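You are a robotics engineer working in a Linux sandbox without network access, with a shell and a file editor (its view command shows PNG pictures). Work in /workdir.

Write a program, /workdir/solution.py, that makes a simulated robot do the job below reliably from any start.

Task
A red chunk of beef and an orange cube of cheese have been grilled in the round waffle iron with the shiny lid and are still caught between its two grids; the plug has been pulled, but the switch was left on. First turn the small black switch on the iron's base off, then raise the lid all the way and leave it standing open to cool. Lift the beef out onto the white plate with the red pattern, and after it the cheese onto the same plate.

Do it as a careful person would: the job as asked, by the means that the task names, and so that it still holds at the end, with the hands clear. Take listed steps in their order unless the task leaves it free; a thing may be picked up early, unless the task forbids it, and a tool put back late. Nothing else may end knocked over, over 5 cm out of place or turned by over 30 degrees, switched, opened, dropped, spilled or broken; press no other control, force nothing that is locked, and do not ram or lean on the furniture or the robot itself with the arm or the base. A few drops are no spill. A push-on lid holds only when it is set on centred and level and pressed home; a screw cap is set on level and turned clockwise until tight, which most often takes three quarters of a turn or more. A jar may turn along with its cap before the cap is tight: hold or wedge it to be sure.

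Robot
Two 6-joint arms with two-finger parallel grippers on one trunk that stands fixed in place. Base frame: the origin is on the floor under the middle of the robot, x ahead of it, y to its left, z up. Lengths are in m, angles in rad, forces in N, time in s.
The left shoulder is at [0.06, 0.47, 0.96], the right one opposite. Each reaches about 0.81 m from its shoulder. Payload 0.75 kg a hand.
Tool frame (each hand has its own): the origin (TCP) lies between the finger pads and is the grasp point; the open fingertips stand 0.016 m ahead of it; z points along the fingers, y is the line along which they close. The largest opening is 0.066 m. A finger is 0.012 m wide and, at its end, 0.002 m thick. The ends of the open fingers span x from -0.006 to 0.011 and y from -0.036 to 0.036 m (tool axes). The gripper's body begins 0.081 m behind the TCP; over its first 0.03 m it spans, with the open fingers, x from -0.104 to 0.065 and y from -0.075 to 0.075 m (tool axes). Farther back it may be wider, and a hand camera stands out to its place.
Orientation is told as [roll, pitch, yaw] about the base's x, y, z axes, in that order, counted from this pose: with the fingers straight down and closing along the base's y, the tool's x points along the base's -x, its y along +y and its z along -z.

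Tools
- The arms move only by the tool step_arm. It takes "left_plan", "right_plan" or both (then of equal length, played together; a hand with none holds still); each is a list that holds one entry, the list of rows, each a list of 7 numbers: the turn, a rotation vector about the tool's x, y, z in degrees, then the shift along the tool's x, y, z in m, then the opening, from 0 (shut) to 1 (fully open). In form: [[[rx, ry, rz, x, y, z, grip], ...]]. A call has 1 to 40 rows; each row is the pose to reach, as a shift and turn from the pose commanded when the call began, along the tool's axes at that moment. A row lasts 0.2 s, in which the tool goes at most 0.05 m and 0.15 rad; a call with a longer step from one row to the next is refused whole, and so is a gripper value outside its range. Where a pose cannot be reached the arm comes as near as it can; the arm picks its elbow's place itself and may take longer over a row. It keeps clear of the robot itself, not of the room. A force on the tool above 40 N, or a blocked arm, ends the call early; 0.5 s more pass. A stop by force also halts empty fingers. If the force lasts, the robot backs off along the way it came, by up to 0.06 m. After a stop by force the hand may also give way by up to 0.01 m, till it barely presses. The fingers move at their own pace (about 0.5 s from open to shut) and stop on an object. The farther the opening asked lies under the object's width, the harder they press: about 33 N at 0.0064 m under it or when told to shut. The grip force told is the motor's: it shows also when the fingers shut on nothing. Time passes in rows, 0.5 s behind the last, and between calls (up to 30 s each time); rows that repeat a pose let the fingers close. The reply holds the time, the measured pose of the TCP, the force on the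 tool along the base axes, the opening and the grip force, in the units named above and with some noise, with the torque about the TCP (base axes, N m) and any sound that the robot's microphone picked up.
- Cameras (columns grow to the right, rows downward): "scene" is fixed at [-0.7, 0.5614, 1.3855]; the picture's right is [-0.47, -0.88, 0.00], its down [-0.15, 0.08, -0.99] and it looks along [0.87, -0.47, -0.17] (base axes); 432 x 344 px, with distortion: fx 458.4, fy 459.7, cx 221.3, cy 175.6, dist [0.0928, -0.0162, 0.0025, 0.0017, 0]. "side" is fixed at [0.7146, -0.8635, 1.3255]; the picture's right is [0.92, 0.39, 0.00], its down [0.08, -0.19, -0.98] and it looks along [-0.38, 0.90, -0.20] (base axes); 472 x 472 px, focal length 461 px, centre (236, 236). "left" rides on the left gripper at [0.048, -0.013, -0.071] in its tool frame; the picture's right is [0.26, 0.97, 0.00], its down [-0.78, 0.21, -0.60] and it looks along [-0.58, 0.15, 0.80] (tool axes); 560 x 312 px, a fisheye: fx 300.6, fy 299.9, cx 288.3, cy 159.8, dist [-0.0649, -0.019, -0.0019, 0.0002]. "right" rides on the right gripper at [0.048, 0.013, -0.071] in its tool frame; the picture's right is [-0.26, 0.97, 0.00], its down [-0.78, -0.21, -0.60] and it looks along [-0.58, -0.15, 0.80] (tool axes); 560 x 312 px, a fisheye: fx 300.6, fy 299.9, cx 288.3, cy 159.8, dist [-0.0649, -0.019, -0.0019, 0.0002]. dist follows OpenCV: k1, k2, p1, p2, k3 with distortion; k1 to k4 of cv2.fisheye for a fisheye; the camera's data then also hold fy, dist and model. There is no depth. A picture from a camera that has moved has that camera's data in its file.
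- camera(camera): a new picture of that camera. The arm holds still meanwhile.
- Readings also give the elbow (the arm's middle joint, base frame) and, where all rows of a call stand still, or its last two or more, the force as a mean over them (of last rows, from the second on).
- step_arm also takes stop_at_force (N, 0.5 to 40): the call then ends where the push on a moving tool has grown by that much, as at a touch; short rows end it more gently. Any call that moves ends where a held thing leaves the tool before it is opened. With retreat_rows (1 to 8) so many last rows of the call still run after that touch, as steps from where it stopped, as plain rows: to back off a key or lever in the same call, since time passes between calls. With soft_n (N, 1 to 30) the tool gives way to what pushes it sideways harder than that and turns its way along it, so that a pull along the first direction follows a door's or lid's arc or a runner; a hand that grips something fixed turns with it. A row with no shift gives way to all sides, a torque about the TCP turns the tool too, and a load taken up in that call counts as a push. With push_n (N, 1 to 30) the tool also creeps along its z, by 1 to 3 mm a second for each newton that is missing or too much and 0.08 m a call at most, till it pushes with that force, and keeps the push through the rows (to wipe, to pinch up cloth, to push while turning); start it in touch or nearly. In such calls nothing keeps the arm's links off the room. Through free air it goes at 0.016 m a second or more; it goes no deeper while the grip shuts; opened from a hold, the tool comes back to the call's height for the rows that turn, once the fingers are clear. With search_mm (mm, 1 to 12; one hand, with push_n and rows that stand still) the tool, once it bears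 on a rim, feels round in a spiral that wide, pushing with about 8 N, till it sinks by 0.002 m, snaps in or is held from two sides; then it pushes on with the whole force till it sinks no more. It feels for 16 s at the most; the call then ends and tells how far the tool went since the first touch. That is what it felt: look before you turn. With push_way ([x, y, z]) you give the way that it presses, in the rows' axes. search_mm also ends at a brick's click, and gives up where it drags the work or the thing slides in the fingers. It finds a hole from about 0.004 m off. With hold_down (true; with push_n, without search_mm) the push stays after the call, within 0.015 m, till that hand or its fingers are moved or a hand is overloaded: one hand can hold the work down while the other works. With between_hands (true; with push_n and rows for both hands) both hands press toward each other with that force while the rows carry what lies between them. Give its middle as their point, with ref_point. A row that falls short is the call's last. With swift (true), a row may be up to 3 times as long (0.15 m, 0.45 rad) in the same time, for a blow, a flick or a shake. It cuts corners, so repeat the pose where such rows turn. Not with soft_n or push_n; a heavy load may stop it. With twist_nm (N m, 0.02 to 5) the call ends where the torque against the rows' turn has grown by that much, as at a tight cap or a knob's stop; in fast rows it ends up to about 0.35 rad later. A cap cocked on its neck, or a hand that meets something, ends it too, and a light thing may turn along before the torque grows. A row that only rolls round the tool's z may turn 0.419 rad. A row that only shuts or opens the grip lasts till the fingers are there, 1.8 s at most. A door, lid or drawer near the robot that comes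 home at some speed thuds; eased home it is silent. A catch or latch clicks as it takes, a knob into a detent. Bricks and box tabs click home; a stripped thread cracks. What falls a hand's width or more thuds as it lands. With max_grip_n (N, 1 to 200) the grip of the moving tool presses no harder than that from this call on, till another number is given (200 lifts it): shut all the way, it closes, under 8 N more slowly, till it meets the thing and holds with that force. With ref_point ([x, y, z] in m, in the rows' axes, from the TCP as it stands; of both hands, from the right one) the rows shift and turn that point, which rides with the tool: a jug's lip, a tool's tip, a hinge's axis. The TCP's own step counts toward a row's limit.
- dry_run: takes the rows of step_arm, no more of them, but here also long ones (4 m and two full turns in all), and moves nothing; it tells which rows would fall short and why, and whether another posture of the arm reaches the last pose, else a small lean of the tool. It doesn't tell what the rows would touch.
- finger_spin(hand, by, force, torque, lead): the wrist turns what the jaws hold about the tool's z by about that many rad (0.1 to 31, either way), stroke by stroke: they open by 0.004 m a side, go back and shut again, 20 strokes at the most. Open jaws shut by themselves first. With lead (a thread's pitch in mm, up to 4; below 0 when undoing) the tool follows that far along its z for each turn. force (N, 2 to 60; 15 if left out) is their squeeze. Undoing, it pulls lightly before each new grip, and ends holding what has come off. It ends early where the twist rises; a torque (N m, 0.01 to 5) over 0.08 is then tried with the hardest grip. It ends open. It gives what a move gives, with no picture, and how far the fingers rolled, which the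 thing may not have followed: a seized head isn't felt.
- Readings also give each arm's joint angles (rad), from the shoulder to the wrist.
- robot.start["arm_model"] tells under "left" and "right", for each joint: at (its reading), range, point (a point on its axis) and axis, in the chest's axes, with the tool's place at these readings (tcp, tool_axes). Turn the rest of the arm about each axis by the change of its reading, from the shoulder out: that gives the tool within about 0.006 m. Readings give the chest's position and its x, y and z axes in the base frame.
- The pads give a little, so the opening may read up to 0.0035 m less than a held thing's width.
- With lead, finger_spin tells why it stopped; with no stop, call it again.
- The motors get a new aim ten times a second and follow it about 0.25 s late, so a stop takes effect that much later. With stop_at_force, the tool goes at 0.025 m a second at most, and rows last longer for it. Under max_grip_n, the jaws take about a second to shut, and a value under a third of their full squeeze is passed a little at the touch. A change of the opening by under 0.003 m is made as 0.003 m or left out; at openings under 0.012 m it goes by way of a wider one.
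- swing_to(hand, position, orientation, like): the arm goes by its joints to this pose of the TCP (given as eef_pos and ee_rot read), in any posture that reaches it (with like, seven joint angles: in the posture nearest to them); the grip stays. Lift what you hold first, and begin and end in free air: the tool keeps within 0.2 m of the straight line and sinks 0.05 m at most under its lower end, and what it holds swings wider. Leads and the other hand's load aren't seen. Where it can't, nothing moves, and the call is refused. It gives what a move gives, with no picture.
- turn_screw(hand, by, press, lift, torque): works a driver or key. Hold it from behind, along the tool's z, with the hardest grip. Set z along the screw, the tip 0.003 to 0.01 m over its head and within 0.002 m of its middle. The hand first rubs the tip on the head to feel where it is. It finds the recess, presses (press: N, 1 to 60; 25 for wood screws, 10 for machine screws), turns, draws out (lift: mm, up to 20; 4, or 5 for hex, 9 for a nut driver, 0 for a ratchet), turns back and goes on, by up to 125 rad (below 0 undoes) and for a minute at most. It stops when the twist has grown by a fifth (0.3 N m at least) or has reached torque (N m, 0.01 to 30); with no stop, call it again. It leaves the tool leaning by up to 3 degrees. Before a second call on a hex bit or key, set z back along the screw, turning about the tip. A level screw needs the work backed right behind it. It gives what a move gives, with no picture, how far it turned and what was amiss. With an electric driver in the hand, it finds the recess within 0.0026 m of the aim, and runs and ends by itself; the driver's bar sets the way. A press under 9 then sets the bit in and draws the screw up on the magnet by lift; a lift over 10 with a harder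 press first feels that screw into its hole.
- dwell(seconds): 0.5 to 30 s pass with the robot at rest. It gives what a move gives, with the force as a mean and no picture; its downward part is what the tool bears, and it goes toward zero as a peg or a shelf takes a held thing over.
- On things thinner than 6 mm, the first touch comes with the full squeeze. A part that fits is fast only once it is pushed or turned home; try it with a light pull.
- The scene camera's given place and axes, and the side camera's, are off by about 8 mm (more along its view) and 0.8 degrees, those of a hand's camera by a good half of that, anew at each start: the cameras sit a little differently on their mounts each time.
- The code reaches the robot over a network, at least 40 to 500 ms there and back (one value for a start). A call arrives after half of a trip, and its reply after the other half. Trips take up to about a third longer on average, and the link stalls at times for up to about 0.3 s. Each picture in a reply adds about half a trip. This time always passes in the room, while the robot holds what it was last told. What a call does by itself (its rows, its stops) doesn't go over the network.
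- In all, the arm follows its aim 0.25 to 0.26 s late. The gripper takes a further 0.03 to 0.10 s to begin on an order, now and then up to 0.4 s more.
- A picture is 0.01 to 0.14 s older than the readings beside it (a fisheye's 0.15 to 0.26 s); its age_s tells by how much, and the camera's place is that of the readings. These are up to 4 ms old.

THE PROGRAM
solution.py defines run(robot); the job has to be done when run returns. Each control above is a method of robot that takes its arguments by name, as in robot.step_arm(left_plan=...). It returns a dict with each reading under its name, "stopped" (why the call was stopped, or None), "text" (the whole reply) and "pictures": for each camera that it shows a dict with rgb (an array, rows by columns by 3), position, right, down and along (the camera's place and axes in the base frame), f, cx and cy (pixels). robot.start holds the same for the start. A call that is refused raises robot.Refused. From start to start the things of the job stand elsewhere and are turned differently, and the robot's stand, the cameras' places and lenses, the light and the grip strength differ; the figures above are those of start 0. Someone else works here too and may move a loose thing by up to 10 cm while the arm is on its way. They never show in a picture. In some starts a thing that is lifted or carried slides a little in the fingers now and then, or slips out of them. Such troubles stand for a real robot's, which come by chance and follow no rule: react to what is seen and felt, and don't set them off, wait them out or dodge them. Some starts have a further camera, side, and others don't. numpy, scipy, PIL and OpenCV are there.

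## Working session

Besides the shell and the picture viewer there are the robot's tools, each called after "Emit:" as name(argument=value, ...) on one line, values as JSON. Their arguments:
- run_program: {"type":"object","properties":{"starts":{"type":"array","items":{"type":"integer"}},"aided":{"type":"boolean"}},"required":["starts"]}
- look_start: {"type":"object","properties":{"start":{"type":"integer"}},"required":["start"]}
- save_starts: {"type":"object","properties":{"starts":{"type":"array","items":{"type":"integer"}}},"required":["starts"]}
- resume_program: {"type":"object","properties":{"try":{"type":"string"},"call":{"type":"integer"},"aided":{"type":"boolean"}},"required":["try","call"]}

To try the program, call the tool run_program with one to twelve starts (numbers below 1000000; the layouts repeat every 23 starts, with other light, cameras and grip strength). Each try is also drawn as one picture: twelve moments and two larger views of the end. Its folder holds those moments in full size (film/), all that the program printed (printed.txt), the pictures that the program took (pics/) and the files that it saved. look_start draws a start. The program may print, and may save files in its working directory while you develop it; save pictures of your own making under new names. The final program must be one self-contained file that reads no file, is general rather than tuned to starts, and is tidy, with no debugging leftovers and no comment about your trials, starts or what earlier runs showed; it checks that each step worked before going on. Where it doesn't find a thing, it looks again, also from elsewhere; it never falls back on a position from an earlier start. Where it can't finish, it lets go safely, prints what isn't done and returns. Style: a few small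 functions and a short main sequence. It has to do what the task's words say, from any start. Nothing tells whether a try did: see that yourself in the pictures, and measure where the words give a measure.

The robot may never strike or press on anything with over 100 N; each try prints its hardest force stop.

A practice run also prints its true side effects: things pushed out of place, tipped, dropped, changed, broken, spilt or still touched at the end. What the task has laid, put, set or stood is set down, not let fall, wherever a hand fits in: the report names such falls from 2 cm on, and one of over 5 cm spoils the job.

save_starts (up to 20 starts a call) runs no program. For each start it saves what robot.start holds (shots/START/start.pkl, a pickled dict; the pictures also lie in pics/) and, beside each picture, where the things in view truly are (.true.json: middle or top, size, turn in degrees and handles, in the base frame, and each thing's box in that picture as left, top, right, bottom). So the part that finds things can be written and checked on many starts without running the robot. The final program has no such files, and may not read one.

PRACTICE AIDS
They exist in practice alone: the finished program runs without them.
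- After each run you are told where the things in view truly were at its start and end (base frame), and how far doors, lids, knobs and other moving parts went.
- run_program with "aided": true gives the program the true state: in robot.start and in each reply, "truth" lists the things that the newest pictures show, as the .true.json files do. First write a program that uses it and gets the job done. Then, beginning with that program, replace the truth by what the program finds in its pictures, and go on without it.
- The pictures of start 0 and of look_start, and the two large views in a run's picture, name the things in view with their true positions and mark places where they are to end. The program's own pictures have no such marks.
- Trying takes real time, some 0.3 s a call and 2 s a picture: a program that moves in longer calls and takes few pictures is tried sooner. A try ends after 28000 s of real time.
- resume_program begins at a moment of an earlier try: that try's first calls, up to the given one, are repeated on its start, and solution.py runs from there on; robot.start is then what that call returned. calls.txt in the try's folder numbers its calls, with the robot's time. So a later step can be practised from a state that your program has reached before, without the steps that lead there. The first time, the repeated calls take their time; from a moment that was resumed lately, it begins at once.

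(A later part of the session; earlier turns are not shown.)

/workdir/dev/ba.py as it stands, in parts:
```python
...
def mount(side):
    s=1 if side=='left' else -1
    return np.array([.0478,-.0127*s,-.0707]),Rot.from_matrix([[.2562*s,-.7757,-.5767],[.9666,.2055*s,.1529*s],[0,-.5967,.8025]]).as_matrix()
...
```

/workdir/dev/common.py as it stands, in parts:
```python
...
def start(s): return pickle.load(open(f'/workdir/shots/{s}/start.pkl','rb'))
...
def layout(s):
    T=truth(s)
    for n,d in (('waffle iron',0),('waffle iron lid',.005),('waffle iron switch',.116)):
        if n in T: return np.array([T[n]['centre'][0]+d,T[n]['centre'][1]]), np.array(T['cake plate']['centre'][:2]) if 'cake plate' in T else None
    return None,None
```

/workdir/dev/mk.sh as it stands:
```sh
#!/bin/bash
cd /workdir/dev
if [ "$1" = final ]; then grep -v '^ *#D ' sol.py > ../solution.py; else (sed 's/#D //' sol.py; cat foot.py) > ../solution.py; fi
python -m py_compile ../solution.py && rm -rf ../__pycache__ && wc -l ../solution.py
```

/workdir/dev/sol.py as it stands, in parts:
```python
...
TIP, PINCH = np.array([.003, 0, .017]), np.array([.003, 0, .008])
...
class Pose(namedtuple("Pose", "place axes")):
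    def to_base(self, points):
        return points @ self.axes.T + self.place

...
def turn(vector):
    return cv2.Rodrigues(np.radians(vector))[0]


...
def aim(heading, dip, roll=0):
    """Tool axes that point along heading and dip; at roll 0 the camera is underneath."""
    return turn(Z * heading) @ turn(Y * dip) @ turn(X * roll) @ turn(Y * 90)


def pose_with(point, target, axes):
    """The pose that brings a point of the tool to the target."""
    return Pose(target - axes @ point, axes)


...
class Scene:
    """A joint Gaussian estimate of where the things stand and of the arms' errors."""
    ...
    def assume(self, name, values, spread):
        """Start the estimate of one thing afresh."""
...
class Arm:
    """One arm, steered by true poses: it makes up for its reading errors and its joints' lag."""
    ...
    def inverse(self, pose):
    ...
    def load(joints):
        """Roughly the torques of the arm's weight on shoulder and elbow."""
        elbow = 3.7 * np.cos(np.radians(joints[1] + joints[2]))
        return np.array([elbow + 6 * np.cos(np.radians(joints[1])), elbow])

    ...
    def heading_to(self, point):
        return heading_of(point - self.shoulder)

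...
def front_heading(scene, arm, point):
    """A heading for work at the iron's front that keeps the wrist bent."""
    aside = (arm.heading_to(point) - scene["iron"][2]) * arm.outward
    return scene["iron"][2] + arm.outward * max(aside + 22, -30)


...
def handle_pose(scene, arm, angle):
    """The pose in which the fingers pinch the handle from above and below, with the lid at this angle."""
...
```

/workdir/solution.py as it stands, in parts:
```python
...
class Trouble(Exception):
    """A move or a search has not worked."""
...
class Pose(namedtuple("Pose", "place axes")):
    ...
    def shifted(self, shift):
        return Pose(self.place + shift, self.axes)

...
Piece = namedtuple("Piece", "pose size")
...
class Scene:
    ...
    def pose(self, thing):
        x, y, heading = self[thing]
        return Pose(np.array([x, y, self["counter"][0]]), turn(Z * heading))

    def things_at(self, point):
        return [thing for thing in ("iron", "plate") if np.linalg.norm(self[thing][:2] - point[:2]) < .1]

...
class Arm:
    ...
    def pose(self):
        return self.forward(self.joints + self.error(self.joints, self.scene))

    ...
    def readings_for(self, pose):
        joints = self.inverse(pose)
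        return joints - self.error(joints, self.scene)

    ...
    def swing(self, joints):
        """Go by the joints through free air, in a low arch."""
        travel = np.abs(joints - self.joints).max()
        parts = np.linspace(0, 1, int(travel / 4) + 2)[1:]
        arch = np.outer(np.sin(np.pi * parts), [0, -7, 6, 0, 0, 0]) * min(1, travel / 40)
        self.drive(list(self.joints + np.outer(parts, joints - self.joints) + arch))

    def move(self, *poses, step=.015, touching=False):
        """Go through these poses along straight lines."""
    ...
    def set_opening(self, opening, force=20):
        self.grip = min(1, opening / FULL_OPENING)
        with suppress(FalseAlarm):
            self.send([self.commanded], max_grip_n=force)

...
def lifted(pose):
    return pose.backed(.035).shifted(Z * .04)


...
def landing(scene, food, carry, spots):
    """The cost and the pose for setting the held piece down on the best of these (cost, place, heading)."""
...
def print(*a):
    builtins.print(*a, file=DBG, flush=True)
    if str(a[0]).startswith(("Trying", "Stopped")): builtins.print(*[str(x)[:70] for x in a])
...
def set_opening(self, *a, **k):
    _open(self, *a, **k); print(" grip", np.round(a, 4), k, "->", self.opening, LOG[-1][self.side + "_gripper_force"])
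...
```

```bash
cd /workdir/dev; cat > faults.py <<'E'


# ---- fault injection (practice only)
_set_down, _pick_up, _press, _raise_front, _run2 = set_down, pick_up, press_switch, watch_front, run
ST = {"done": set()}
def once(key):
    if key in ST["faults"] and key not in ST["done"]:
        ST["done"].add(key); print("Trying FAULT", key); return True
def jolt(scene, thing, lo, hi):
    a, r = ST["rng"].uniform(0, 2 * np.pi), ST["rng"].uniform(lo, hi)
    d = np.array([r * np.cos(a), r * np.sin(a), 0]); print("   jolt", thing, d.round(3))
    if thing in scene.slots:
        for f, p in list(scene.pieces.items()):
            if thing in scene.things_at(p.pose.place): scene.pieces[f] = Piece(p.pose.shifted(d), p.size); scene.last_seen[f] = p.pose.place + d
        scene.mean[scene.slots[thing]] += d
    return d
def set_down(scene, arms, food, carry, spots):
    arm = carry.arm
    if once("drop " + food):
        arm.move(lifted(arm.pose), step=.008)
        goal = arm.readings_for(lifted(carry.landing)); arm.swing(arm.joints + (goal - arm.joints) * ST["rng"].uniform(.3, .9))
        arm.set_opening(.06); arm.set_opening(0, force=5); raise Trouble("slipped")
    if once("plate " + food):
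        d = jolt(scene, "plate", .05, .1); landed = landing(scene, food, carry, spots(arm))[1]
        carry = carry._replace(landing=landed or carry.landing.shifted(d * .3))
    return _set_down(scene, arms, food, carry, spots)
def pick_up(scene, food, carry):
    if once("food " + food):
        d = jolt(scene, food, .022, .03); p = scene.pieces[food]; scene.pieces[food] = Piece(p.pose.shifted(d), p.size); carry = carry._replace(grasp=carry.grasp.shifted(d))
    return _pick_up(scene, food, carry)
def press_switch(scene, arms, attempt):
    if once("iron switch"): jolt(scene, "iron", .04, .1)
    return _press(scene, arms, attempt)
def watch_front(scene, arms):
    view = _raise_front(scene, arms)
    import inspect
    if any(f.function == "raise_lid" for f in inspect.stack()) and once("iron lid"): jolt(scene, "iron", .04, .1)
    return view
def run(robot):
    seed = int(abs(np.sum(robot.start["left_force"]) * 37 + np.sum(robot.start["right_eef_pos"]) * 1e4))
    ST["rng"] = np.random.default_rng(seed); ST["faults"] = FAULTS[seed % len(FAULTS)]
    _run2(robot)
E
./mk.sh; cat faults.py >> ../solution.py; echo 'FAULTS = [("drop beef", "plate cheese", "food cheese"), ("plate beef", "drop cheese", "food beef")]' >> ../solution.py; python -m py_compile ../solution.py; rm -rf ../__pycache__
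```

```text
1146 ../solution.py
```

Emit:
run_program(starts=[27,92,95,99,105,112], aided=true)

```text
start 27: the program ran to its end; ended at 223 s after 105 calls; force stops 0; side effects: none; picture: runs/014_start27/film.png
truly, at the start (base frame, m): waffle iron lid middle [0.547, 0.28, 0.996], turned to 5.4 degrees (shut 0.0, open 100.0); cake plate middle [0.604, -0.049, 0.912], turned -77.0 degrees; waffle iron middle [0.552, 0.28, 0.936], turned -90.0 degrees; kitchen scale middle [0.55, -0.28, 0.909], turned -90.0 degrees; waffle iron plug middle [0.68, 0.45, 0.921], turned 90.0 degrees
truly, at the end (base frame, m): waffle iron switch middle [0.436, 0.28, 0.92], turned to -0.0 degrees (shut 0.0, open 50.0); waffle iron lid middle [0.675, 0.28, 1.082], turned to 98.2 degrees (shut 0.0, open 100.0); beef chunk middle [0.604, -0.075, 0.92], turned 137.0 degrees; cake plate middle [0.604, -0.049, 0.912], turned -77.0 degrees; cheese cube middle [0.582, -0.032, 0.923], turned 39.0 degrees; waffle iron middle [0.552, 0.28, 0.936], turned -90.0 degrees; kitchen scale middle [0.55, -0.28, 0.909], turned -90.0 degrees; waffle iron plug middle [0.68, 0.45, 0.921], turned 90.0 degrees
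truly, parts that move: waffle iron lid turns from 0 (shut) to 100 (open) degrees: 5.4 at the start, 4.9 to 98.7 on the way, 98.2 at the end; waffle iron switch turns from 0 (shut) to 50 (open) degrees: 50 at the start, -0 to 50 on the way, -0 at the end; baking left drawer slides from 0 (shut) to 345 (open) mm: 0 at the start, 0 to 0 on the way, 0 at the end; kitchen scale tare button slides from 0 (shut) to 2 (open) mm: -0 at the start, -0 to -0 on the way, -0 at the end; baking right drawer slides from 0 (shut) to 345 (open) mm: 0 at the start, 0 to 0 on the way, 0 at the end; sifter crank turns from 0 (shut) to 360 (open) degrees: 0 at the start, 0 to 0 on the way, 0 at the end
Trying FAULT food beef
Trying FAULT plate beef
Trying FAULT drop cheese
Trying again: slipped
calls 105 real 778 clock [223.2]

start 92: the program ran to its end; ended at 186 s after 78 calls; force stops 0; side effects: beef chunk was dropped, not set down; picture: runs/014_start92/film.png
truly, at the start (base frame, m): waffle iron lid middle [0.597, 0.28, 0.996], turned to 5.4 degrees (shut 0.0, open 100.0); beef chunk middle [0.601, 0.247, 0.965], turned 90.0 degrees; cake plate middle [0.513, 0.002, 0.912], turned 98.0 degrees; cheese cube middle [0.6, 0.312, 0.964], turned 90.0 degrees; kitchen scale tare button middle [0.514, -0.335, 0.919], slid to -0.0 (shut 0.0, open 0.002); waffle iron middle [0.602, 0.28, 0.936], turned -90.0 degrees; kitchen scale middle [0.6, -0.28, 0.909], turned -90.0 degrees
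truly, at the end (base frame, m): waffle iron switch middle [0.488, 0.289, 0.92], turned to -0.0 degrees (shut 0.0, open 50.0); waffle iron lid middle [0.731, 0.279, 1.081], turned to 100.0 degrees (shut 0.0, open 100.0); beef chunk middle [0.633, 0.14, 0.917], turned -4.0 degrees; cake plate middle [0.513, 0.002, 0.912], turned 98.0 degrees; cheese cube middle [0.604, 0.316, 0.964], turned 88.0 degrees; kitchen scale tare button middle [0.514, -0.335, 0.919], slid to -0.0 (shut 0.0, open 0.002); waffle iron middle [0.604, 0.284, 0.936], turned -92.0 degrees; kitchen scale middle [0.6, -0.28, 0.909], turned -90.0 degrees
truly, parts that move: waffle iron lid turns from 0 (shut) to 100 (open) degrees: 5.4 at the start, 4.8 to 100 on the way, 100 at the end; kitchen scale tare button slides from 0 (shut) to 2 (open) mm: -0 at the start, -0 to -0 on the way, -0 at the end; waffle iron switch turns from 0 (shut) to 50 (open) degrees: 50 at the start, -0 to 50 on the way, -0 at the end; baking left drawer slides from 0 (shut) to 345 (open) mm: 0 at the start, 0 to 0 on the way, 0 at the end; baking right drawer slides from 0 (shut) to 345 (open) mm: 0 at the start, 0 to 0 on the way, 0 at the end
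Trying FAULT drop beef
Trying again: slipped
Trying again: no arm can bring the beef to the plate
Trying again: no arm can bring the beef to the plate
Trying again: no arm can bring the beef to the plate
Trying again: no arm can bring the beef to the plate
Trying again: no arm can bring the beef to the plate
Trying again: no arm can bring the beef to the plate
Stopped: it has not worked in 7 attempts. Not done: serve the beef, se
calls 78 real 649 clock [186.2]

start 95: the program ran to its end; ended at 236 s after 111 calls; force stops 0; side effects: beef chunk was dropped, not set down; picture: runs/014_start95/film.png
truly, at the start (base frame, m): waffle iron switch middle [0.286, 0.18, 0.93], turned to 50.0 degrees (shut 0.0, open 50.0); waffle iron lid middle [0.397, 0.18, 0.996], turned to 5.4 degrees (shut 0.0, open 100.0); cake plate middle [0.395, -0.085, 0.912], turned 177.0 degrees; cheese cube middle [0.4, 0.212, 0.964], turned 90.0 degrees; kitchen scale tare button middle [0.314, -0.435, 0.919], slid to -0.0 (shut 0.0, open 0.002); kitchen scale middle [0.4, -0.38, 0.909], turned -90.0 degrees; waffle iron plug middle [0.53, 0.35, 0.921], turned 90.0 degrees; waffle iron middle [0.402, 0.18, 0.936], turned -90.0 degrees; thyme tin middle [0.656, -0.415, 1.391], turned -90.0 degrees; baking left drawer middle [0.448, 0.329, 0.772], slid to 0.0 (shut 0.0, open 0.345); sage tin middle [0.657, -0.339, 1.391], turned -97.0 degrees; sifter crank middle [0.73, 0.565, 1.067], turned to 0.0 degrees (shut 0.0, open 360.0)
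truly, at the end (base frame, m): waffle iron switch middle [0.288, 0.183, 0.92], turned to -0.0 degrees (shut 0.0, open 50.0); waffle iron lid middle [0.53, 0.178, 1.081], turned to 100.0 degrees (shut 0.0, open 100.0); beef chunk middle [0.376, -0.042, 0.927], turned 119.0 degrees; cake plate middle [0.395, -0.085, 0.912], turned 177.0 degrees; cheese cube middle [0.392, -0.081, 0.919], turned 29.0 degrees; kitchen scale tare button middle [0.314, -0.435, 0.919], slid to -0.0 (shut 0.0, open 0.002); kitchen scale middle [0.4, -0.38, 0.909], turned -90.0 degrees; waffle iron plug middle [0.53, 0.35, 0.921], turned 90.0 degrees; waffle iron middle [0.404, 0.181, 0.936], turned -91.0 degrees; thyme tin middle [0.656, -0.415, 1.391], turned -90.0 degrees; baking left drawer middle [0.448, 0.329, 0.772], slid to 0.0 (shut 0.0, open 0.345); sage tin middle [0.657, -0.339, 1.391], turned -97.0 degrees
truly, parts that move: waffle iron switch turns from 0 (shut) to 50 (open) degrees: 50 at the start, -0 to 50 on the way, -0 at the end; waffle iron lid turns from 0 (shut) to 100 (open) degrees: 5.4 at the start, 4.8 to 100 on the way, 100 at the end; kitchen scale tare button slides from 0 (shut) to 2 (open) mm: -0 at the start, -0 to -0 on the way, -0 at the end; baking left drawer slides from 0 (shut) to 345 (open) mm: 0 at the start, 0 to 0 on the way, 0 at the end; sifter crank turns from 0 (shut) to 360 (open) degrees: 0 at the start, 0 to 0 on the way, 0 at the end; baking right drawer slides from 0 (shut) to 345 (open) mm: 0 at the start, 0 to 0 on the way, 0 at the end
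Trying FAULT drop beef
Trying again: slipped
Trying FAULT food cheese
Trying again: the cheese is not where it is expected
Trying FAULT plate cheese
calls 111 real 783 clock [235.6]

start 99: the program ran to its end; ended at 220 s after 113 calls; force stops 0; side effects: none; picture: runs/014_start99/film.png
truly, at the start (base frame, m): waffle iron switch middle [0.386, 0.23, 0.93], turned to 50.0 degrees (shut 0.0, open 50.0); waffle iron lid middle [0.497, 0.23, 0.996], turned to 5.4 degrees (shut 0.0, open 100.0); beef chunk middle [0.501, 0.197, 0.965], turned 90.0 degrees; cake plate middle [0.435, -0.075, 0.912], turned 175.0 degrees; cheese cube middle [0.5, 0.262, 0.964], turned 90.0 degrees; kitchen scale middle [0.5, -0.33, 0.909], turned -90.0 degrees; waffle iron middle [0.502, 0.23, 0.936], turned -90.0 degrees; waffle iron plug middle [0.63, 0.4, 0.921], turned 90.0 degrees
truly, at the end (base frame, m): waffle iron switch middle [0.392, 0.246, 0.92], turned to -0.0 degrees (shut 0.0, open 50.0); waffle iron lid middle [0.634, 0.227, 1.081], turned to 100.0 degrees (shut 0.0, open 100.0); beef chunk middle [0.449, -0.094, 0.92], turned 38.0 degrees; cake plate middle [0.435, -0.075, 0.912], turned 175.0 degrees; cheese cube middle [0.432, -0.058, 0.919], turned -144.0 degrees; kitchen scale middle [0.5, -0.33, 0.909], turned -90.0 degrees; waffle iron middle [0.507, 0.237, 0.936], turned -94.0 degrees; waffle iron plug middle [0.63, 0.4, 0.921], turned 90.0 degrees
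truly, parts that move: waffle iron switch turns from 0 (shut) to 50 (open) degrees: 50 at the start, -0 to 50 on the way, -0 at the end; waffle iron lid turns from 0 (shut) to 100 (open) degrees: 5.4 at the start, 4.9 to 100 on the way, 100 at the end; baking left drawer slides from 0 (shut) to 345 (open) mm: 0 at the start, 0 to 0 on the way, 0 at the end; kitchen scale tare button slides from 0 (shut) to 2 (open) mm: -0 at the start, -0 to -0 on the way, -0 at the end; baking right drawer slides from 0 (shut) to 345 (open) mm: 0 at the start, 0 to 0 on the way, 0 at the end
Trying FAULT food beef
Trying again: the beef is not where it is expected
Trying FAULT plate beef
Trying FAULT drop cheese
Trying again: slipped
calls 113 real 751 clock [220.3]

start 105: the program ran to its end; ended at 152 s after 62 calls; force stops 0; side effects: waffle lid was not taken as far as it goes; picture: runs/014_start105/film.png
truly, at the start (base frame, m): waffle iron switch middle [0.436, -0.37, 0.93], turned to 50.0 degrees (shut 0.0, open 50.0); waffle iron lid middle [0.547, -0.37, 0.996], turned to 5.4 degrees (shut 0.0, open 100.0); cake plate middle [0.536, -0.667, 0.912], turned 140.0 degrees; waffle iron middle [0.552, -0.37, 0.936], turned -90.0 degrees
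truly, at the end (base frame, m): waffle iron switch middle [0.439, -0.376, 0.92], turned to -0.0 degrees (shut 0.0, open 50.0); waffle iron lid middle [0.549, -0.373, 0.995], turned to 5.3 degrees (shut 0.0, open 100.0); cake plate middle [0.536, -0.667, 0.912], turned 140.0 degrees; waffle iron middle [0.554, -0.373, 0.936], turned -88.0 degrees; cloves tin middle [0.806, -0.518, 1.391], turned -102.0 degrees; ginger tin middle [0.808, -0.444, 1.391], turned -76.0 degrees; cinnamon tin middle [0.809, -0.37, 1.391], turned -85.0 degrees; nutmeg tin middle [0.806, -0.588, 1.391], turned -98.0 degrees
truly, parts that move: waffle iron switch turns from 0 (shut) to 50 (open) degrees: 50 at the start, -0 to 50 on the way, -0 at the end; waffle iron lid turns from 0 (shut) to 100 (open) degrees: 5.4 at the start, 5 to 5.5 on the way, 5.3 at the end; baking left drawer slides from 0 (shut) to 345 (open) mm: 0 at the start, 0 to 0 on the way, 0 at the end
Trying again: the fingers have missed the handle
Stopped: row 1 steps farther than a row can; nothing moved. Not done: 
calls 59 real 468 clock [151.9]

start 112: the program ran to its end; ended at 953 s after 659 calls; force stops 0; side effects: beef chunk was dropped, not set down; picture: runs/014_start112/film.png
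truly, at the start (base frame, m): waffle iron switch middle [0.286, 0.18, 0.93], turned to 50.0 degrees (shut 0.0, open 50.0); waffle iron lid middle [0.397, 0.18, 0.996], turned to 5.4 degrees (shut 0.0, open 100.0); cake plate middle [0.346, -0.139, 0.912], turned -42.0 degrees; cheese cube middle [0.4, 0.212, 0.964], turned 90.0 degrees; kitchen scale tare button middle [0.314, -0.435, 0.919], slid to -0.0 (shut 0.0, open 0.002); kitchen scale middle [0.4, -0.38, 0.909], turned -90.0 degrees; waffle iron plug middle [0.53, 0.35, 0.921], turned 90.0 degrees; waffle iron middle [0.402, 0.18, 0.936], turned -90.0 degrees; thyme tin middle [0.656, -0.415, 1.391], turned -90.0 degrees; baking left drawer middle [0.448, 0.329, 0.772], slid to 0.0 (shut 0.0, open 0.345); sage tin middle [0.657, -0.339, 1.391], turned -97.0 degrees; sifter crank middle [0.73, 0.565, 1.067], turned to 0.0 degrees (shut 0.0, open 360.0)
truly, at the end (base frame, m): waffle iron switch middle [0.289, 0.187, 0.92], turned to -0.0 degrees (shut 0.0, open 50.0); waffle iron lid middle [0.531, 0.178, 1.081], turned to 100.0 degrees (shut 0.0, open 100.0); beef chunk middle [0.113, 0.135, 0.067], turned -72.0 degrees; cake plate middle [0.346, -0.139, 0.912], turned -42.0 degrees; cheese cube middle [0.404, 0.215, 0.964], turned 88.0 degrees; kitchen scale tare button middle [0.314, -0.435, 0.919], slid to -0.0 (shut 0.0, open 0.002); kitchen scale middle [0.4, -0.38, 0.909], turned -90.0 degrees; waffle iron plug middle [0.53, 0.35, 0.921], turned 90.0 degrees; waffle iron middle [0.405, 0.183, 0.936], turned -92.0 degrees; thyme tin middle [0.656, -0.415, 1.391], turned -90.0 degrees; baking left drawer middle [0.448, 0.329, 0.772], slid to 0.0 (shut 0.0, open 0.345); sage tin middle [0.657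, -0.339, 1.391], turned -97.0 degrees
truly, parts that move: waffle iron switch turns from 0 (shut) to 50 (open) degrees: 50 at the start, -0 to 50 on the way, -0 at the end; waffle iron lid turns from 0 (shut) to 100 (open) degrees: 5.4 at the start, 4.9 to 100 on the way, 100 at the end; kitchen scale tare button slides from 0 (shut) to 2 (open) mm: -0 at the start, -0 to -0 on the way, -0 at the end; baking left drawer slides from 0 (shut) to 345 (open) mm: 0 at the start, 0 to 0 on the way, 0 at the end; sifter crank turns from 0 (shut) to 360 (open) degrees: 0 at the start, 0 to 0 on the way, 0 at the end; baking right drawer slides from 0 (shut) to 345 (open) mm: 0 at the start, 0 to 0 on the way, 0 at the end
Trying FAULT drop beef
Trying again: slipped
Trying again: the beef is not to be found
Trying again: the beef is not to be found
Trying again: the beef is not to be found
Trying again: the beef is not to be found
Trying again: the beef is not to be found
Trying again: the beef is not to be found
Trying again: the beef is not to be found
Stopped: it has not worked in 7 attempts. Not done: serve the beef, se
calls 659 real 3696 clock [953.4]
```

```bash
cd /workdir; grep -v truth runs/014_start105/debug.txt | cut -c1-150 | awk '{ if ($1=="fit") {printf "%s/%s/%s ", $2,$5,$7} else print }' | tail -75
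```

```text
 l  #1 [0.315 0.319 1.241] err [-1.4  0.8  0.3] q [-26 -87  51  -7 116   5] F [-11   6 -20] w 0.066
 look #2
iron/0.34/1.9 iron/0.40/2.1 iron/0.34/1.9 iron/0.38/1.7 iron/0.34/0.4  l  #3 [0.298 0.471 1.154] err [-2.1  0.3 -0.1] q [  1 -98  80  -1 109   0] F [ 1 -1  9] w 0.066
 r  #4 [ 0.316 -0.319  1.242] err [-1.1 -1.8  0.7] q [ 26 -87  51   7 116  -5] F [-10  -6 -20] w 0.066
 look #5
iron/0.89/0.6 iron/0.61/0.5 iron/0.62/0.7 iron/0.55/2.0 iron/0.54/2.9  r  #6 [ 0.4   -0.542  1.148] err [0.5 2.1 0.3] q [-16 -88  73   7  92  -7] F [2 0 8] w 0.066
 look #7
 r  #8 [ 0.428 -0.459  1.123] err [ 2.8 -1.   3. ] q [ -8 -84  74  17  90 -47] F [-14   0  -9] w 0.066
 look #9
 r  #10 [ 0.37  -0.334  1.147] err [-0.8  0.8 -1.6] q [ 28 -93  79  -8  86  37] F [-11  -7  -9] w 0.066
 look #11
 r  #12 [ 0.417 -0.4    1.099] err [-2.1 -1.8  0.3] q [  7 -90  86   7  76  -9] F [-13  -2  -7] w 0.066
 look #13
fingers/1.00/0.8 fingers/1.00/0.8 fingers/1.00/0.8 fingers/1.00/0.8 fingers/1.00/0.8 fingers/1.00/0.8 fingers/1.00/0.8 fingers/0.78/18.7 fingers/0.79/19.0 iron/0.86/2.6 iron/0.85/5.2 iron/0.77/2.7 find_iron [] ->  | iron [ 0.555  -0.3649  0.3061] lid 5.4 lever 24.5 plate 
 r  #14 [ 0.38  -0.422  1.033] err [1.6 0.  1.7] q [  13 -113  130  -18   24  -92] F [12  2  5] w 0.066
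 look #15
iron/0.84/1.0 iron/0.84/0.2 switch_is_off [] -> False | iron [ 0.5557 -0.3642  0.4446] lid 5.5 lever 24.7 plate 
 r  #16 [ 0.364 -0.362  0.965] err [-0.7 -1.5 -2.1] q [ 44 -97 135 -77  44  17] F [-7 -9 -1] w 0.066
 grip [0] {} -> 0.0 6.1
 r  #18 [ 0.423 -0.358  0.959] err [0.8 2.  1.8] q [ 35 -87 127 -85  36  20] F [-12  -5   1] w 0.0
 r  #19 [ 0.422 -0.36   0.955] err [ 0.4 -0.5 -1.6] q [ 34 -87 128 -86  35  21] F [3 5 4] w 0.0
 rT #20 [ 0.426 -0.36   0.934] err [ 3.8  0.2 10.9] q [ 34 -83 130 -99  36  35] F [ 1 -2 18] w 0.0
 r  #21 [ 0.422 -0.36   0.958] err [-0.1 -0.5  0.8] q [ 35 -88 128 -87  35  20] F [  1  -1 -10] w 0.0
 rT #22 [ 0.42  -0.361  0.931] err [ 2.1 -0.8 12.8] q [  35  -83  132 -100   37   37] F [-15  -5  26] w 0.0
 r  #23 [ 0.364 -0.361  0.963] err [-0.3 -1.  -3.9] q [ 44 -97 136 -79  43  19] F [12  8 -4] w 0.0
 grip [0.066] {} -> 0.066 0.1
press_switch [0] ->  | iron [ 0.5557 -0.3642  0.4446] lid 5.5 lever 24.7 plate 
 r  #25 [ 0.379 -0.422  1.031] err [-0.3 -0.1  0.5] q [  12 -113  131  -17   22  -94] F [-12   0  -4] w 0.066
 look #26
iron/0.83/6.6 iron/0.82/1.0 switch_is_off [] -> True | iron [ 0.5557 -0.3646  0.4267] lid 5.6 lever -22.2 plate 
lid_is_open [] -> False | iron [ 0.5557 -0.3646  0.4267] lid 5.6 lever -22.2 plate 
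 r  #28 [ 0.368 -0.435  0.998] err [ 2.8 -1.6  0.9] q [   2 -114  146  137   11  116] F [-11   4   0] w 0.066
 look #29
iron/0.76/2.5  r  #31 [ 0.203 -0.347  0.875] err [-152.9    4.1 -146.1] q [  26 -114  152   24   35   83] F [-3 -4  3] w 0.066
 grip [0.046] {} -> 0.045 0.0
 r  #34 [ 0.2   -0.461  0.97 ] err [-191.7 -108.   -39.9] q [  36 -119  133  -23   84   99] F [ 2 -3 -9] w 0.045
 r  #36 [-0.032 -0.306  0.933] err [-424.3   45.5  -80.3] q [  66 -103  145   50   76   92] F [ 1  6 -2] w 0.045
 r  #38 [ 0.016 -0.262  0.996] err [-374.    90.9  -15.3] q [ 67 -62 113  43 121  36] F [ -3 -11   4] w 0.045
 r  #40 [ 0.004 -0.239  1.031] err [-415.7  117.    24.2] q [ 68 -62 113  56 125  42] F [ 5 12 -8] w 0.045
 r  #43 [ 0.006 -0.201  0.948] err [-414.6  153.2  -58.9] q [ 68 -59 109  50 104  34] F [ -3 -12   5] w 0.045
 r  #46 [ 0.037 -0.129  1.144] err [-386.7  226.7  134.9] q [ 63 -70 107  97 116 125] F [ 4  9 -5] w 0.045
 grip [0] {'force': 12} -> 0.0 0.0
 grip [0.036] {} -> 0.036 0.0
 r  #49 [ 0.332 -0.038  1.044] err [263.2 103.2 -91.5] q [ 57 -56 114 175  84 147] F [0 2 5] w 0.036
 r  #51 [ 0.361 -0.023  1.021] err [201.2 135.5 -86. ] q [ 53 -59 111 170  64  30] F [-3 -5  4] w 0.036
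 grip [0.066] {} -> 0.066 0.1
Trying again: the fingers have missed the handle
lid_is_open [] -> False | iron [ 0.5551 -0.3649  0.4312] lid 5.5 lever -23.9 plate 
 r  #54 [ 0.426 -0.423  1.001] err [ 47.8  -1.6 -21.3] q [ 30 -65  87 -46  95   2] F [-20  -9  -5] w 0.066
 look #55
iron/0.83/2.9  r  #56 [ 0.404 -0.467  1.219] err [  48.4 -110.8  204.2] q [ 28 -68  63 -76 125  47] F [-16  -8 -10] w 0.066
 grip [0.046] {} -> 0.0458 0.1
 r  #58 [ 0.413 -0.469  1.232] err [  18.8 -108.6  223.9] q [ 27 -66  57 -78 126  40] F [-16  -9 -10] w 0.045
 r  #58 [ 0.413 -0.469  1.232] err [  18.8 -108.6  223.9] q [ 27 -66  57 -78 126  40] F [-16  -9 -10] w 0.045
 grip [0.036] {} -> 0.0356 0.1
 r  #59 [ 0.413 -0.469  1.233] err [ -2.9 -29.  -13.3] q [ 27 -66  57 -79 126  40] F [-8 -4 -2] w 0.0356
Stopped: row 1 steps farther than a row can; nothing moved. Not done: open the lid, serve the beef, serve the cheese, see that the beef is still on th
 r  #59 [ 0.413 -0.469  1.233] err [108.5   1.   79. ] q [ 27 -66  57 -79 126  40] F [-8 -4 -2] w 0.0356
```

```bash
cd /workdir/dev; python - <<'E'
import pickle,numpy as np
np.set_printoptions(linewidth=200,suppress=True)
st,L=pickle.load(open('../runs/014_start105/log.pkl','rb'))
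m=st['arm_model']['right']; print(np.degrees(m['at']).round(), np.degrees(m['range']).round().tolist(), np.round(m['axis'],2).tolist())
for i in (14,16,25,28,30,31,32,33,34,35,36):
    r=L[i-1]; print(i,np.degrees(r['right_joint angles']).round(), r.get('qc',np.zeros(1)).round(), r['stopped'], r['text'][:0])
print(L[29]['text'][:900])
E
```

```text
[  0. -19.   0.  91.  -0. 109.  -0.] [[-175.0, 175.0], [-104.0, 70.0], [0.0, 0.0], [2.0, 178.0], [-175.0, 175.0], [-105.0, 126.0], [-175.0, 175.0]] [[0.0, 0.0, 1.0], [-0.0, 1.0, 0.0], [0.0, 0.0, 0.0], [-0.0, 1.0, 0.0], [0.95, 0.0, 0.32], [0.0, 1.0, -0.0], [-0.01, -0.0, -1.0]]
14 [ 13. -34.   0. 141. -18.  24. -92.] [  12. -114.  130.  -17.   23.  -93.] None 
16 [ 44. -18.   0. 146. -77.  44.  17.] [ 44. -97. 134. -77.  44.  17.] None 
25 [ 12. -35.   0. 142. -17.  22. -94.] [  12. -113.  130.  -16.   22.  -95.] None 
28 [  2. -36.   0. 158. 137.  11. 116.] [   2. -114.  146.  136.   11.  117.] None 
30 [ 26. -35.   0. 163.  25.  35.  82.] [0.] None 
31 [ 26. -35.   0. 163.  24.  35.  83.] [  55.  -98.  144. -109.   64.   45.] None 
32 [ 27. -35.   0. 163.  24.  35.  83.] [0.] None 
33 [ 24. -35.   0. 163.  21.  37.  96.] [0.] None 
34 [ 36. -41.   0. 145. -23.  84.  99.] [  54.  -80.  135. -249.   68.   13.] None 
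35 [ 66. -24.   0. 156.  50.  75.  92.] [0.] None 
36 [ 66. -24.   0. 156.  50.  76.  92.] [  62.  -53.  142. -338.   42.  -32.] None 
clock: 80.5
left_eef_pos: [0.2994, 0.4723, 1.1539]
left_ee_rot: [-0.007, 0.014, 0.009]
left_force: [-0.9, 0.3, -0.4]
left_moment: [0.02, 0.03, 0.0]
left_width: 0.066
left_gripper_force: 0.0
left_joint angles: [-0.016, -0.339, 0.0, 1.602, 0.007, 1.894, -0.007]
left_elbow: [0.0159, 0.469, 1.263]
right_eef_pos: [0.201, -0.349, 0.8734]
right_ee_rot: [0.297, 0.3, -1.262]
right_force: [-0.5, -3.1, 6.8]
right_moment: [0.09, -0.17, -0.07]
right_width: 0.066
right_gripper_force: 0.1
right_joint angles: [0.449, -0.609, 0.0, 2.841, 0.433, 0.609, 1.435]
right_elbow: [-0.0511, -0.5229, 1.24]
right hand out of reach, approached as far as the arm can: row 30 (row 30: the arm would meet the robot's body; short by 0.01 m and 0.122 rad)
right joints allow a turn about the tool's z of: [0.524, 0.0]
chest position: [-0.0002, -0.0001, 0.96]
chest axes: [[1.0, 0.0, 0.0], [0.0, 1.0, 0.0], [0.0, 0.0, 1.0]]
```

```bash
cd /workdir/dev; python - <<'E'
import pickle,numpy as np,glob,re,collections
np.set_printoptions(linewidth=200,suppress=True)
C=collections.Counter()
for d in sorted(glob.glob('../runs/01[1234]_*')):
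    st,L=pickle.load(open(d+'/log.pkl','rb')); n=0
    for i,r in enumerate(L):
        for l in r['text'].split('\n'):
            if re.match(r'(clock|left_|right_|chest|truth)',l): continue
            C[re.sub(r'[-\d.]+','#',l)[:110]]+=1
            if 'reach' in l and n<2 and '105' not in d: n+=1; print(d[-12:],i+1,l[:170],r.get('q',np.zeros(1)).round())
    Q=np.array([r['q'] for r in L if 'q' in r]); print(d[-12:],'wrist min %d twist %d..%d elbow %d..%d'%(Q[:,4].min(),Q[:,3].min(),Q[:,3].max(),Q[:,2].min(),Q[:,2].max()),end=' ; ')
print(); 
for k,v in C.most_common(14): print(v,k)
E
```

```text
/011_start23 wrist min 19 twist -37..124 elbow 19..131 ; /011_start25 wrist min 18 twist -123..23 elbow 23..141 ; /011_start27 wrist min 21 twist -48..123 elbow 34..138 ; /011_start35 wrist min 24 twist -34..127 elbow 22..136 ; /011_start36 wrist min 10 twist -122..124 elbow 20..145 ; /011_start37 wrist min 30 twist -36..123 elbow 14..124 ; /011_start41 wrist min 73 twist -15..12 elbow 23..92 ; /011_start42 wrist min 19 twist -48..123 elbow 16..134 ; /012_start27 wrist min 25 twist -22..95 elbow 48..135 ; /012_start41 wrist min 18 twist -116..14 elbow 49..136 ; /012_start54 wrist min 28 twist -48..125 elbow 27..136 ; /012_start56 wrist min 29 twist -46..124 elbow 18..135 ; /012_start58 wrist min 18 twist -54..125 elbow 23..137 ; /012_start60 wrist min 29 twist -38..124 elbow 17..124 ; /012_start65 wrist min 24 twist -57..124 elbow 18..135 ; /012_start68 wrist min 31 twist -49..123 elbow 12..136 ; /013_start27 wrist min 24 twist -50..122 elbow 28..139 ; /013_start70 wrist min 31 twist -42..128 elbow 24..129 ; /013_start74 wrist min 26 twist -42..127 elbow 21..140 ; /013_start75 wrist min 26 twist -36..123 elbow 21..139 ; /013_start78 wrist min 36 twist -52..113 elbow 18..144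 ; /013_start81 wrist min 15 twist -53..125 elbow 14..137 ; /013_start85 wrist min 29 twist -44..125 elbow 16..134 ; /013_start86 wrist min 32 twist -45..125 elbow 15..135 ; 014_start105 wrist min 10 twist -99..175 elbow 50..151 ; 014_start112 wrist min 35 twist -20..117 elbow 11..143 ; /014_start27 wrist min 25 twist -49..120 elbow 7..140 ; /014_start92 wrist min 18 twist -36..125 elbow 14..131 ; /014_start95 wrist min 35 twist -24..114 elbow 22..144 ; /014_start99 wrist min 29 twist -31..125 elbow 30..141 ; 
1941 left joints allow a turn about the tool's z of: [#, #]
952 taken
590 right joints allow a turn about the tool's z of: [#, #]
170 stops so far: #, the hardest at # N
14 stopped in row # (left hand): the force on the tool passed its limit at # N (the readings are from after the s
11 right hand out of reach, approached as far as the arm can: row # (row #: joint # at its end (# is at the shoul
5 right hand out of reach, approached as far as the arm can: row # (row #: the arm would meet the robot's body; 
2 heard: thud
1 stopped in row # (right hand): the force on the tool passed its limit at # N (the readings are from after the 
```

```bash
cd /workdir/dev; cat > t13.py <<'E'
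from sol import *
import common
np.set_printoptions(linewidth=220,suppress=True)
class R: start=common.start(0)
def vp(self,target,distance,slope,heading,roll):
    sight = self.mount.axes @ turn(X * 10) @ Z
    along = aim(heading, slope)[:, 2]
    axes = aim(heading, slope + 25 * (roll == 0), roll)
    axes = Rotation.align_vectors([along], [axes @ sight])[0].as_matrix() @ axes
    return pose_with(self.mount.place, target - distance * along, axes)
seen=set()
for n in range(23):
    i,p=common.layout(n); key=tuple(i.round(2))
    if key in seen: continue
    seen.add(key)
    sc=Scene(.9); sc.assume('iron',[*i,0],0); arm=Arm(R,'left' if i[1]>0 else 'right',sc); o=arm.outward
    front=sc.pose('iron').to_base(np.array([-.085,0,.05])); f=lambda P:str(arm.inverse(P)[2:].round().astype(int))
    ax=aim(front_heading(sc,arm,sc.pose('iron').place),35,90*o)
    arc=np.array([arm.inverse(handle_pose(sc,arm,a)) for a in np.linspace(5,101,24)])
    print(n,key,'aside %d'%(arm.heading_to(front)*o),'A',f(vp(arm,front,.22,28,-38*o,90*o)),'B',f(vp(arm,front,.22,28,38*o,90*o)),'C',f(vp(arm,front,.22,28,-38*o,0)),'press',f(pose_with(TIP,front-[.035,0,.025],ax)),'arc',arc[:,3].min().round(),arc[:,3].max().round(),arc[:,4].min().round(),'lidview',f(vp(arm,sc.pose('iron').to_base(np.array([.04,0,.15])),.38,25,-40*o,0)))
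E
python t13.py
```

```text
0 (np.float64(0.6), np.float64(0.28)) aside -22 A [127  75  19  20] B [ 48  51 113 -10] C [105 -31  50  52] press [114  88  33 -25] arc 81.0 127.0 30.0 lidview [ 72 -35  86  56]
1 (np.float64(0.55), np.float64(0.18)) aside -35 A [122  74  42   6] B [  0  61 134   6] C [109 -18  41  24] press [111  85  36 -24] arc 88.0 128.0 30.0 lidview [ 82 -27  76  40]
2 (np.float64(0.45), np.float64(-0.17)) aside -44 A [127 -68  62   2] B [ 30 -46 133  17] C [121   3  41   1] press [123 -84  41  30] arc -125.0 -106.0 34.0 lidview [ 95  23  78 -31]
3 (np.float64(0.4), np.float64(0.18)) aside -48 A [129  63  73  -7] B [ 43  39 132 -28] C [126   6  45 -15] press [129  82  45 -32] arc 105.0 117.0 36.0 lidview [ 99 -22  82  29]
4 (np.float64(0.55), np.float64(0.28)) aside -25 A [134  71  27  20] B [ 59  48 113 -17] C [114 -30  50  50] press [123  89  36 -29] arc 99.0 125.0 31.0 lidview [ 81 -36  87  58]
7 (np.float64(0.5), np.float64(0.23)) aside -33 A [133  70  46   8] B [ 51  45 121 -20] C [120 -21  45  31] press [125  87  39 -30] arc 105.0 124.0 33.0 lidview [ 89 -32  84  50]
8 (np.float64(0.5), np.float64(0.18)) aside -39 A [126  71  51   3] B [ 25  50 131 -11] C [116 -13  41  16] press [118  86  38 -28] arc 102.0 126.0 32.0 lidview [ 90 -26  77  38]
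10 (np.float64(0.55), np.float64(0.23)) aside -30 A [129  74  36  11] B [ 40  49 121 -12] C [112 -25  45  37] press [117  87  36 -27] arc 95.0 127.0 31.0 lidview [ 82 -32  81  49]
13 (np.float64(0.55), np.float64(-0.37)) aside -13 A [ 139    5    9 -111] B [ 82 -49 103  20] C [113  37  61 -71] press [130 -92  35  32] arc -123.0 -103.0 32.0 lidview [ 74  39  97 -71]
14 (np.float64(0.5), np.float64(0.08)) aside -47 A [108  69  57   0] B [  0  57 139  -2] C [104   2  38  -9] press [103  81  37 -19] arc 86.0 128.0 30.0 lidview [ 85 -12  68  14]
16 (np.float64(0.45), np.float64(0.13)) aside -47 A [120  67  63  -4] B [  0  57 143  -2] C [116   4  39 -11] press [117  84  40 -28] arc 105.0 125.0 33.0 lidview [ 94 -15  73  19]
18 (np.float64(0.4), np.float64(-0.12)) aside -53 A [118 -64  71   8] B [  0 -55 146   7] C [119 -14  42  29] press [120 -83  42  29] arc -114.0 -106.0 35.0 lidview [97  7 73 -5]
```

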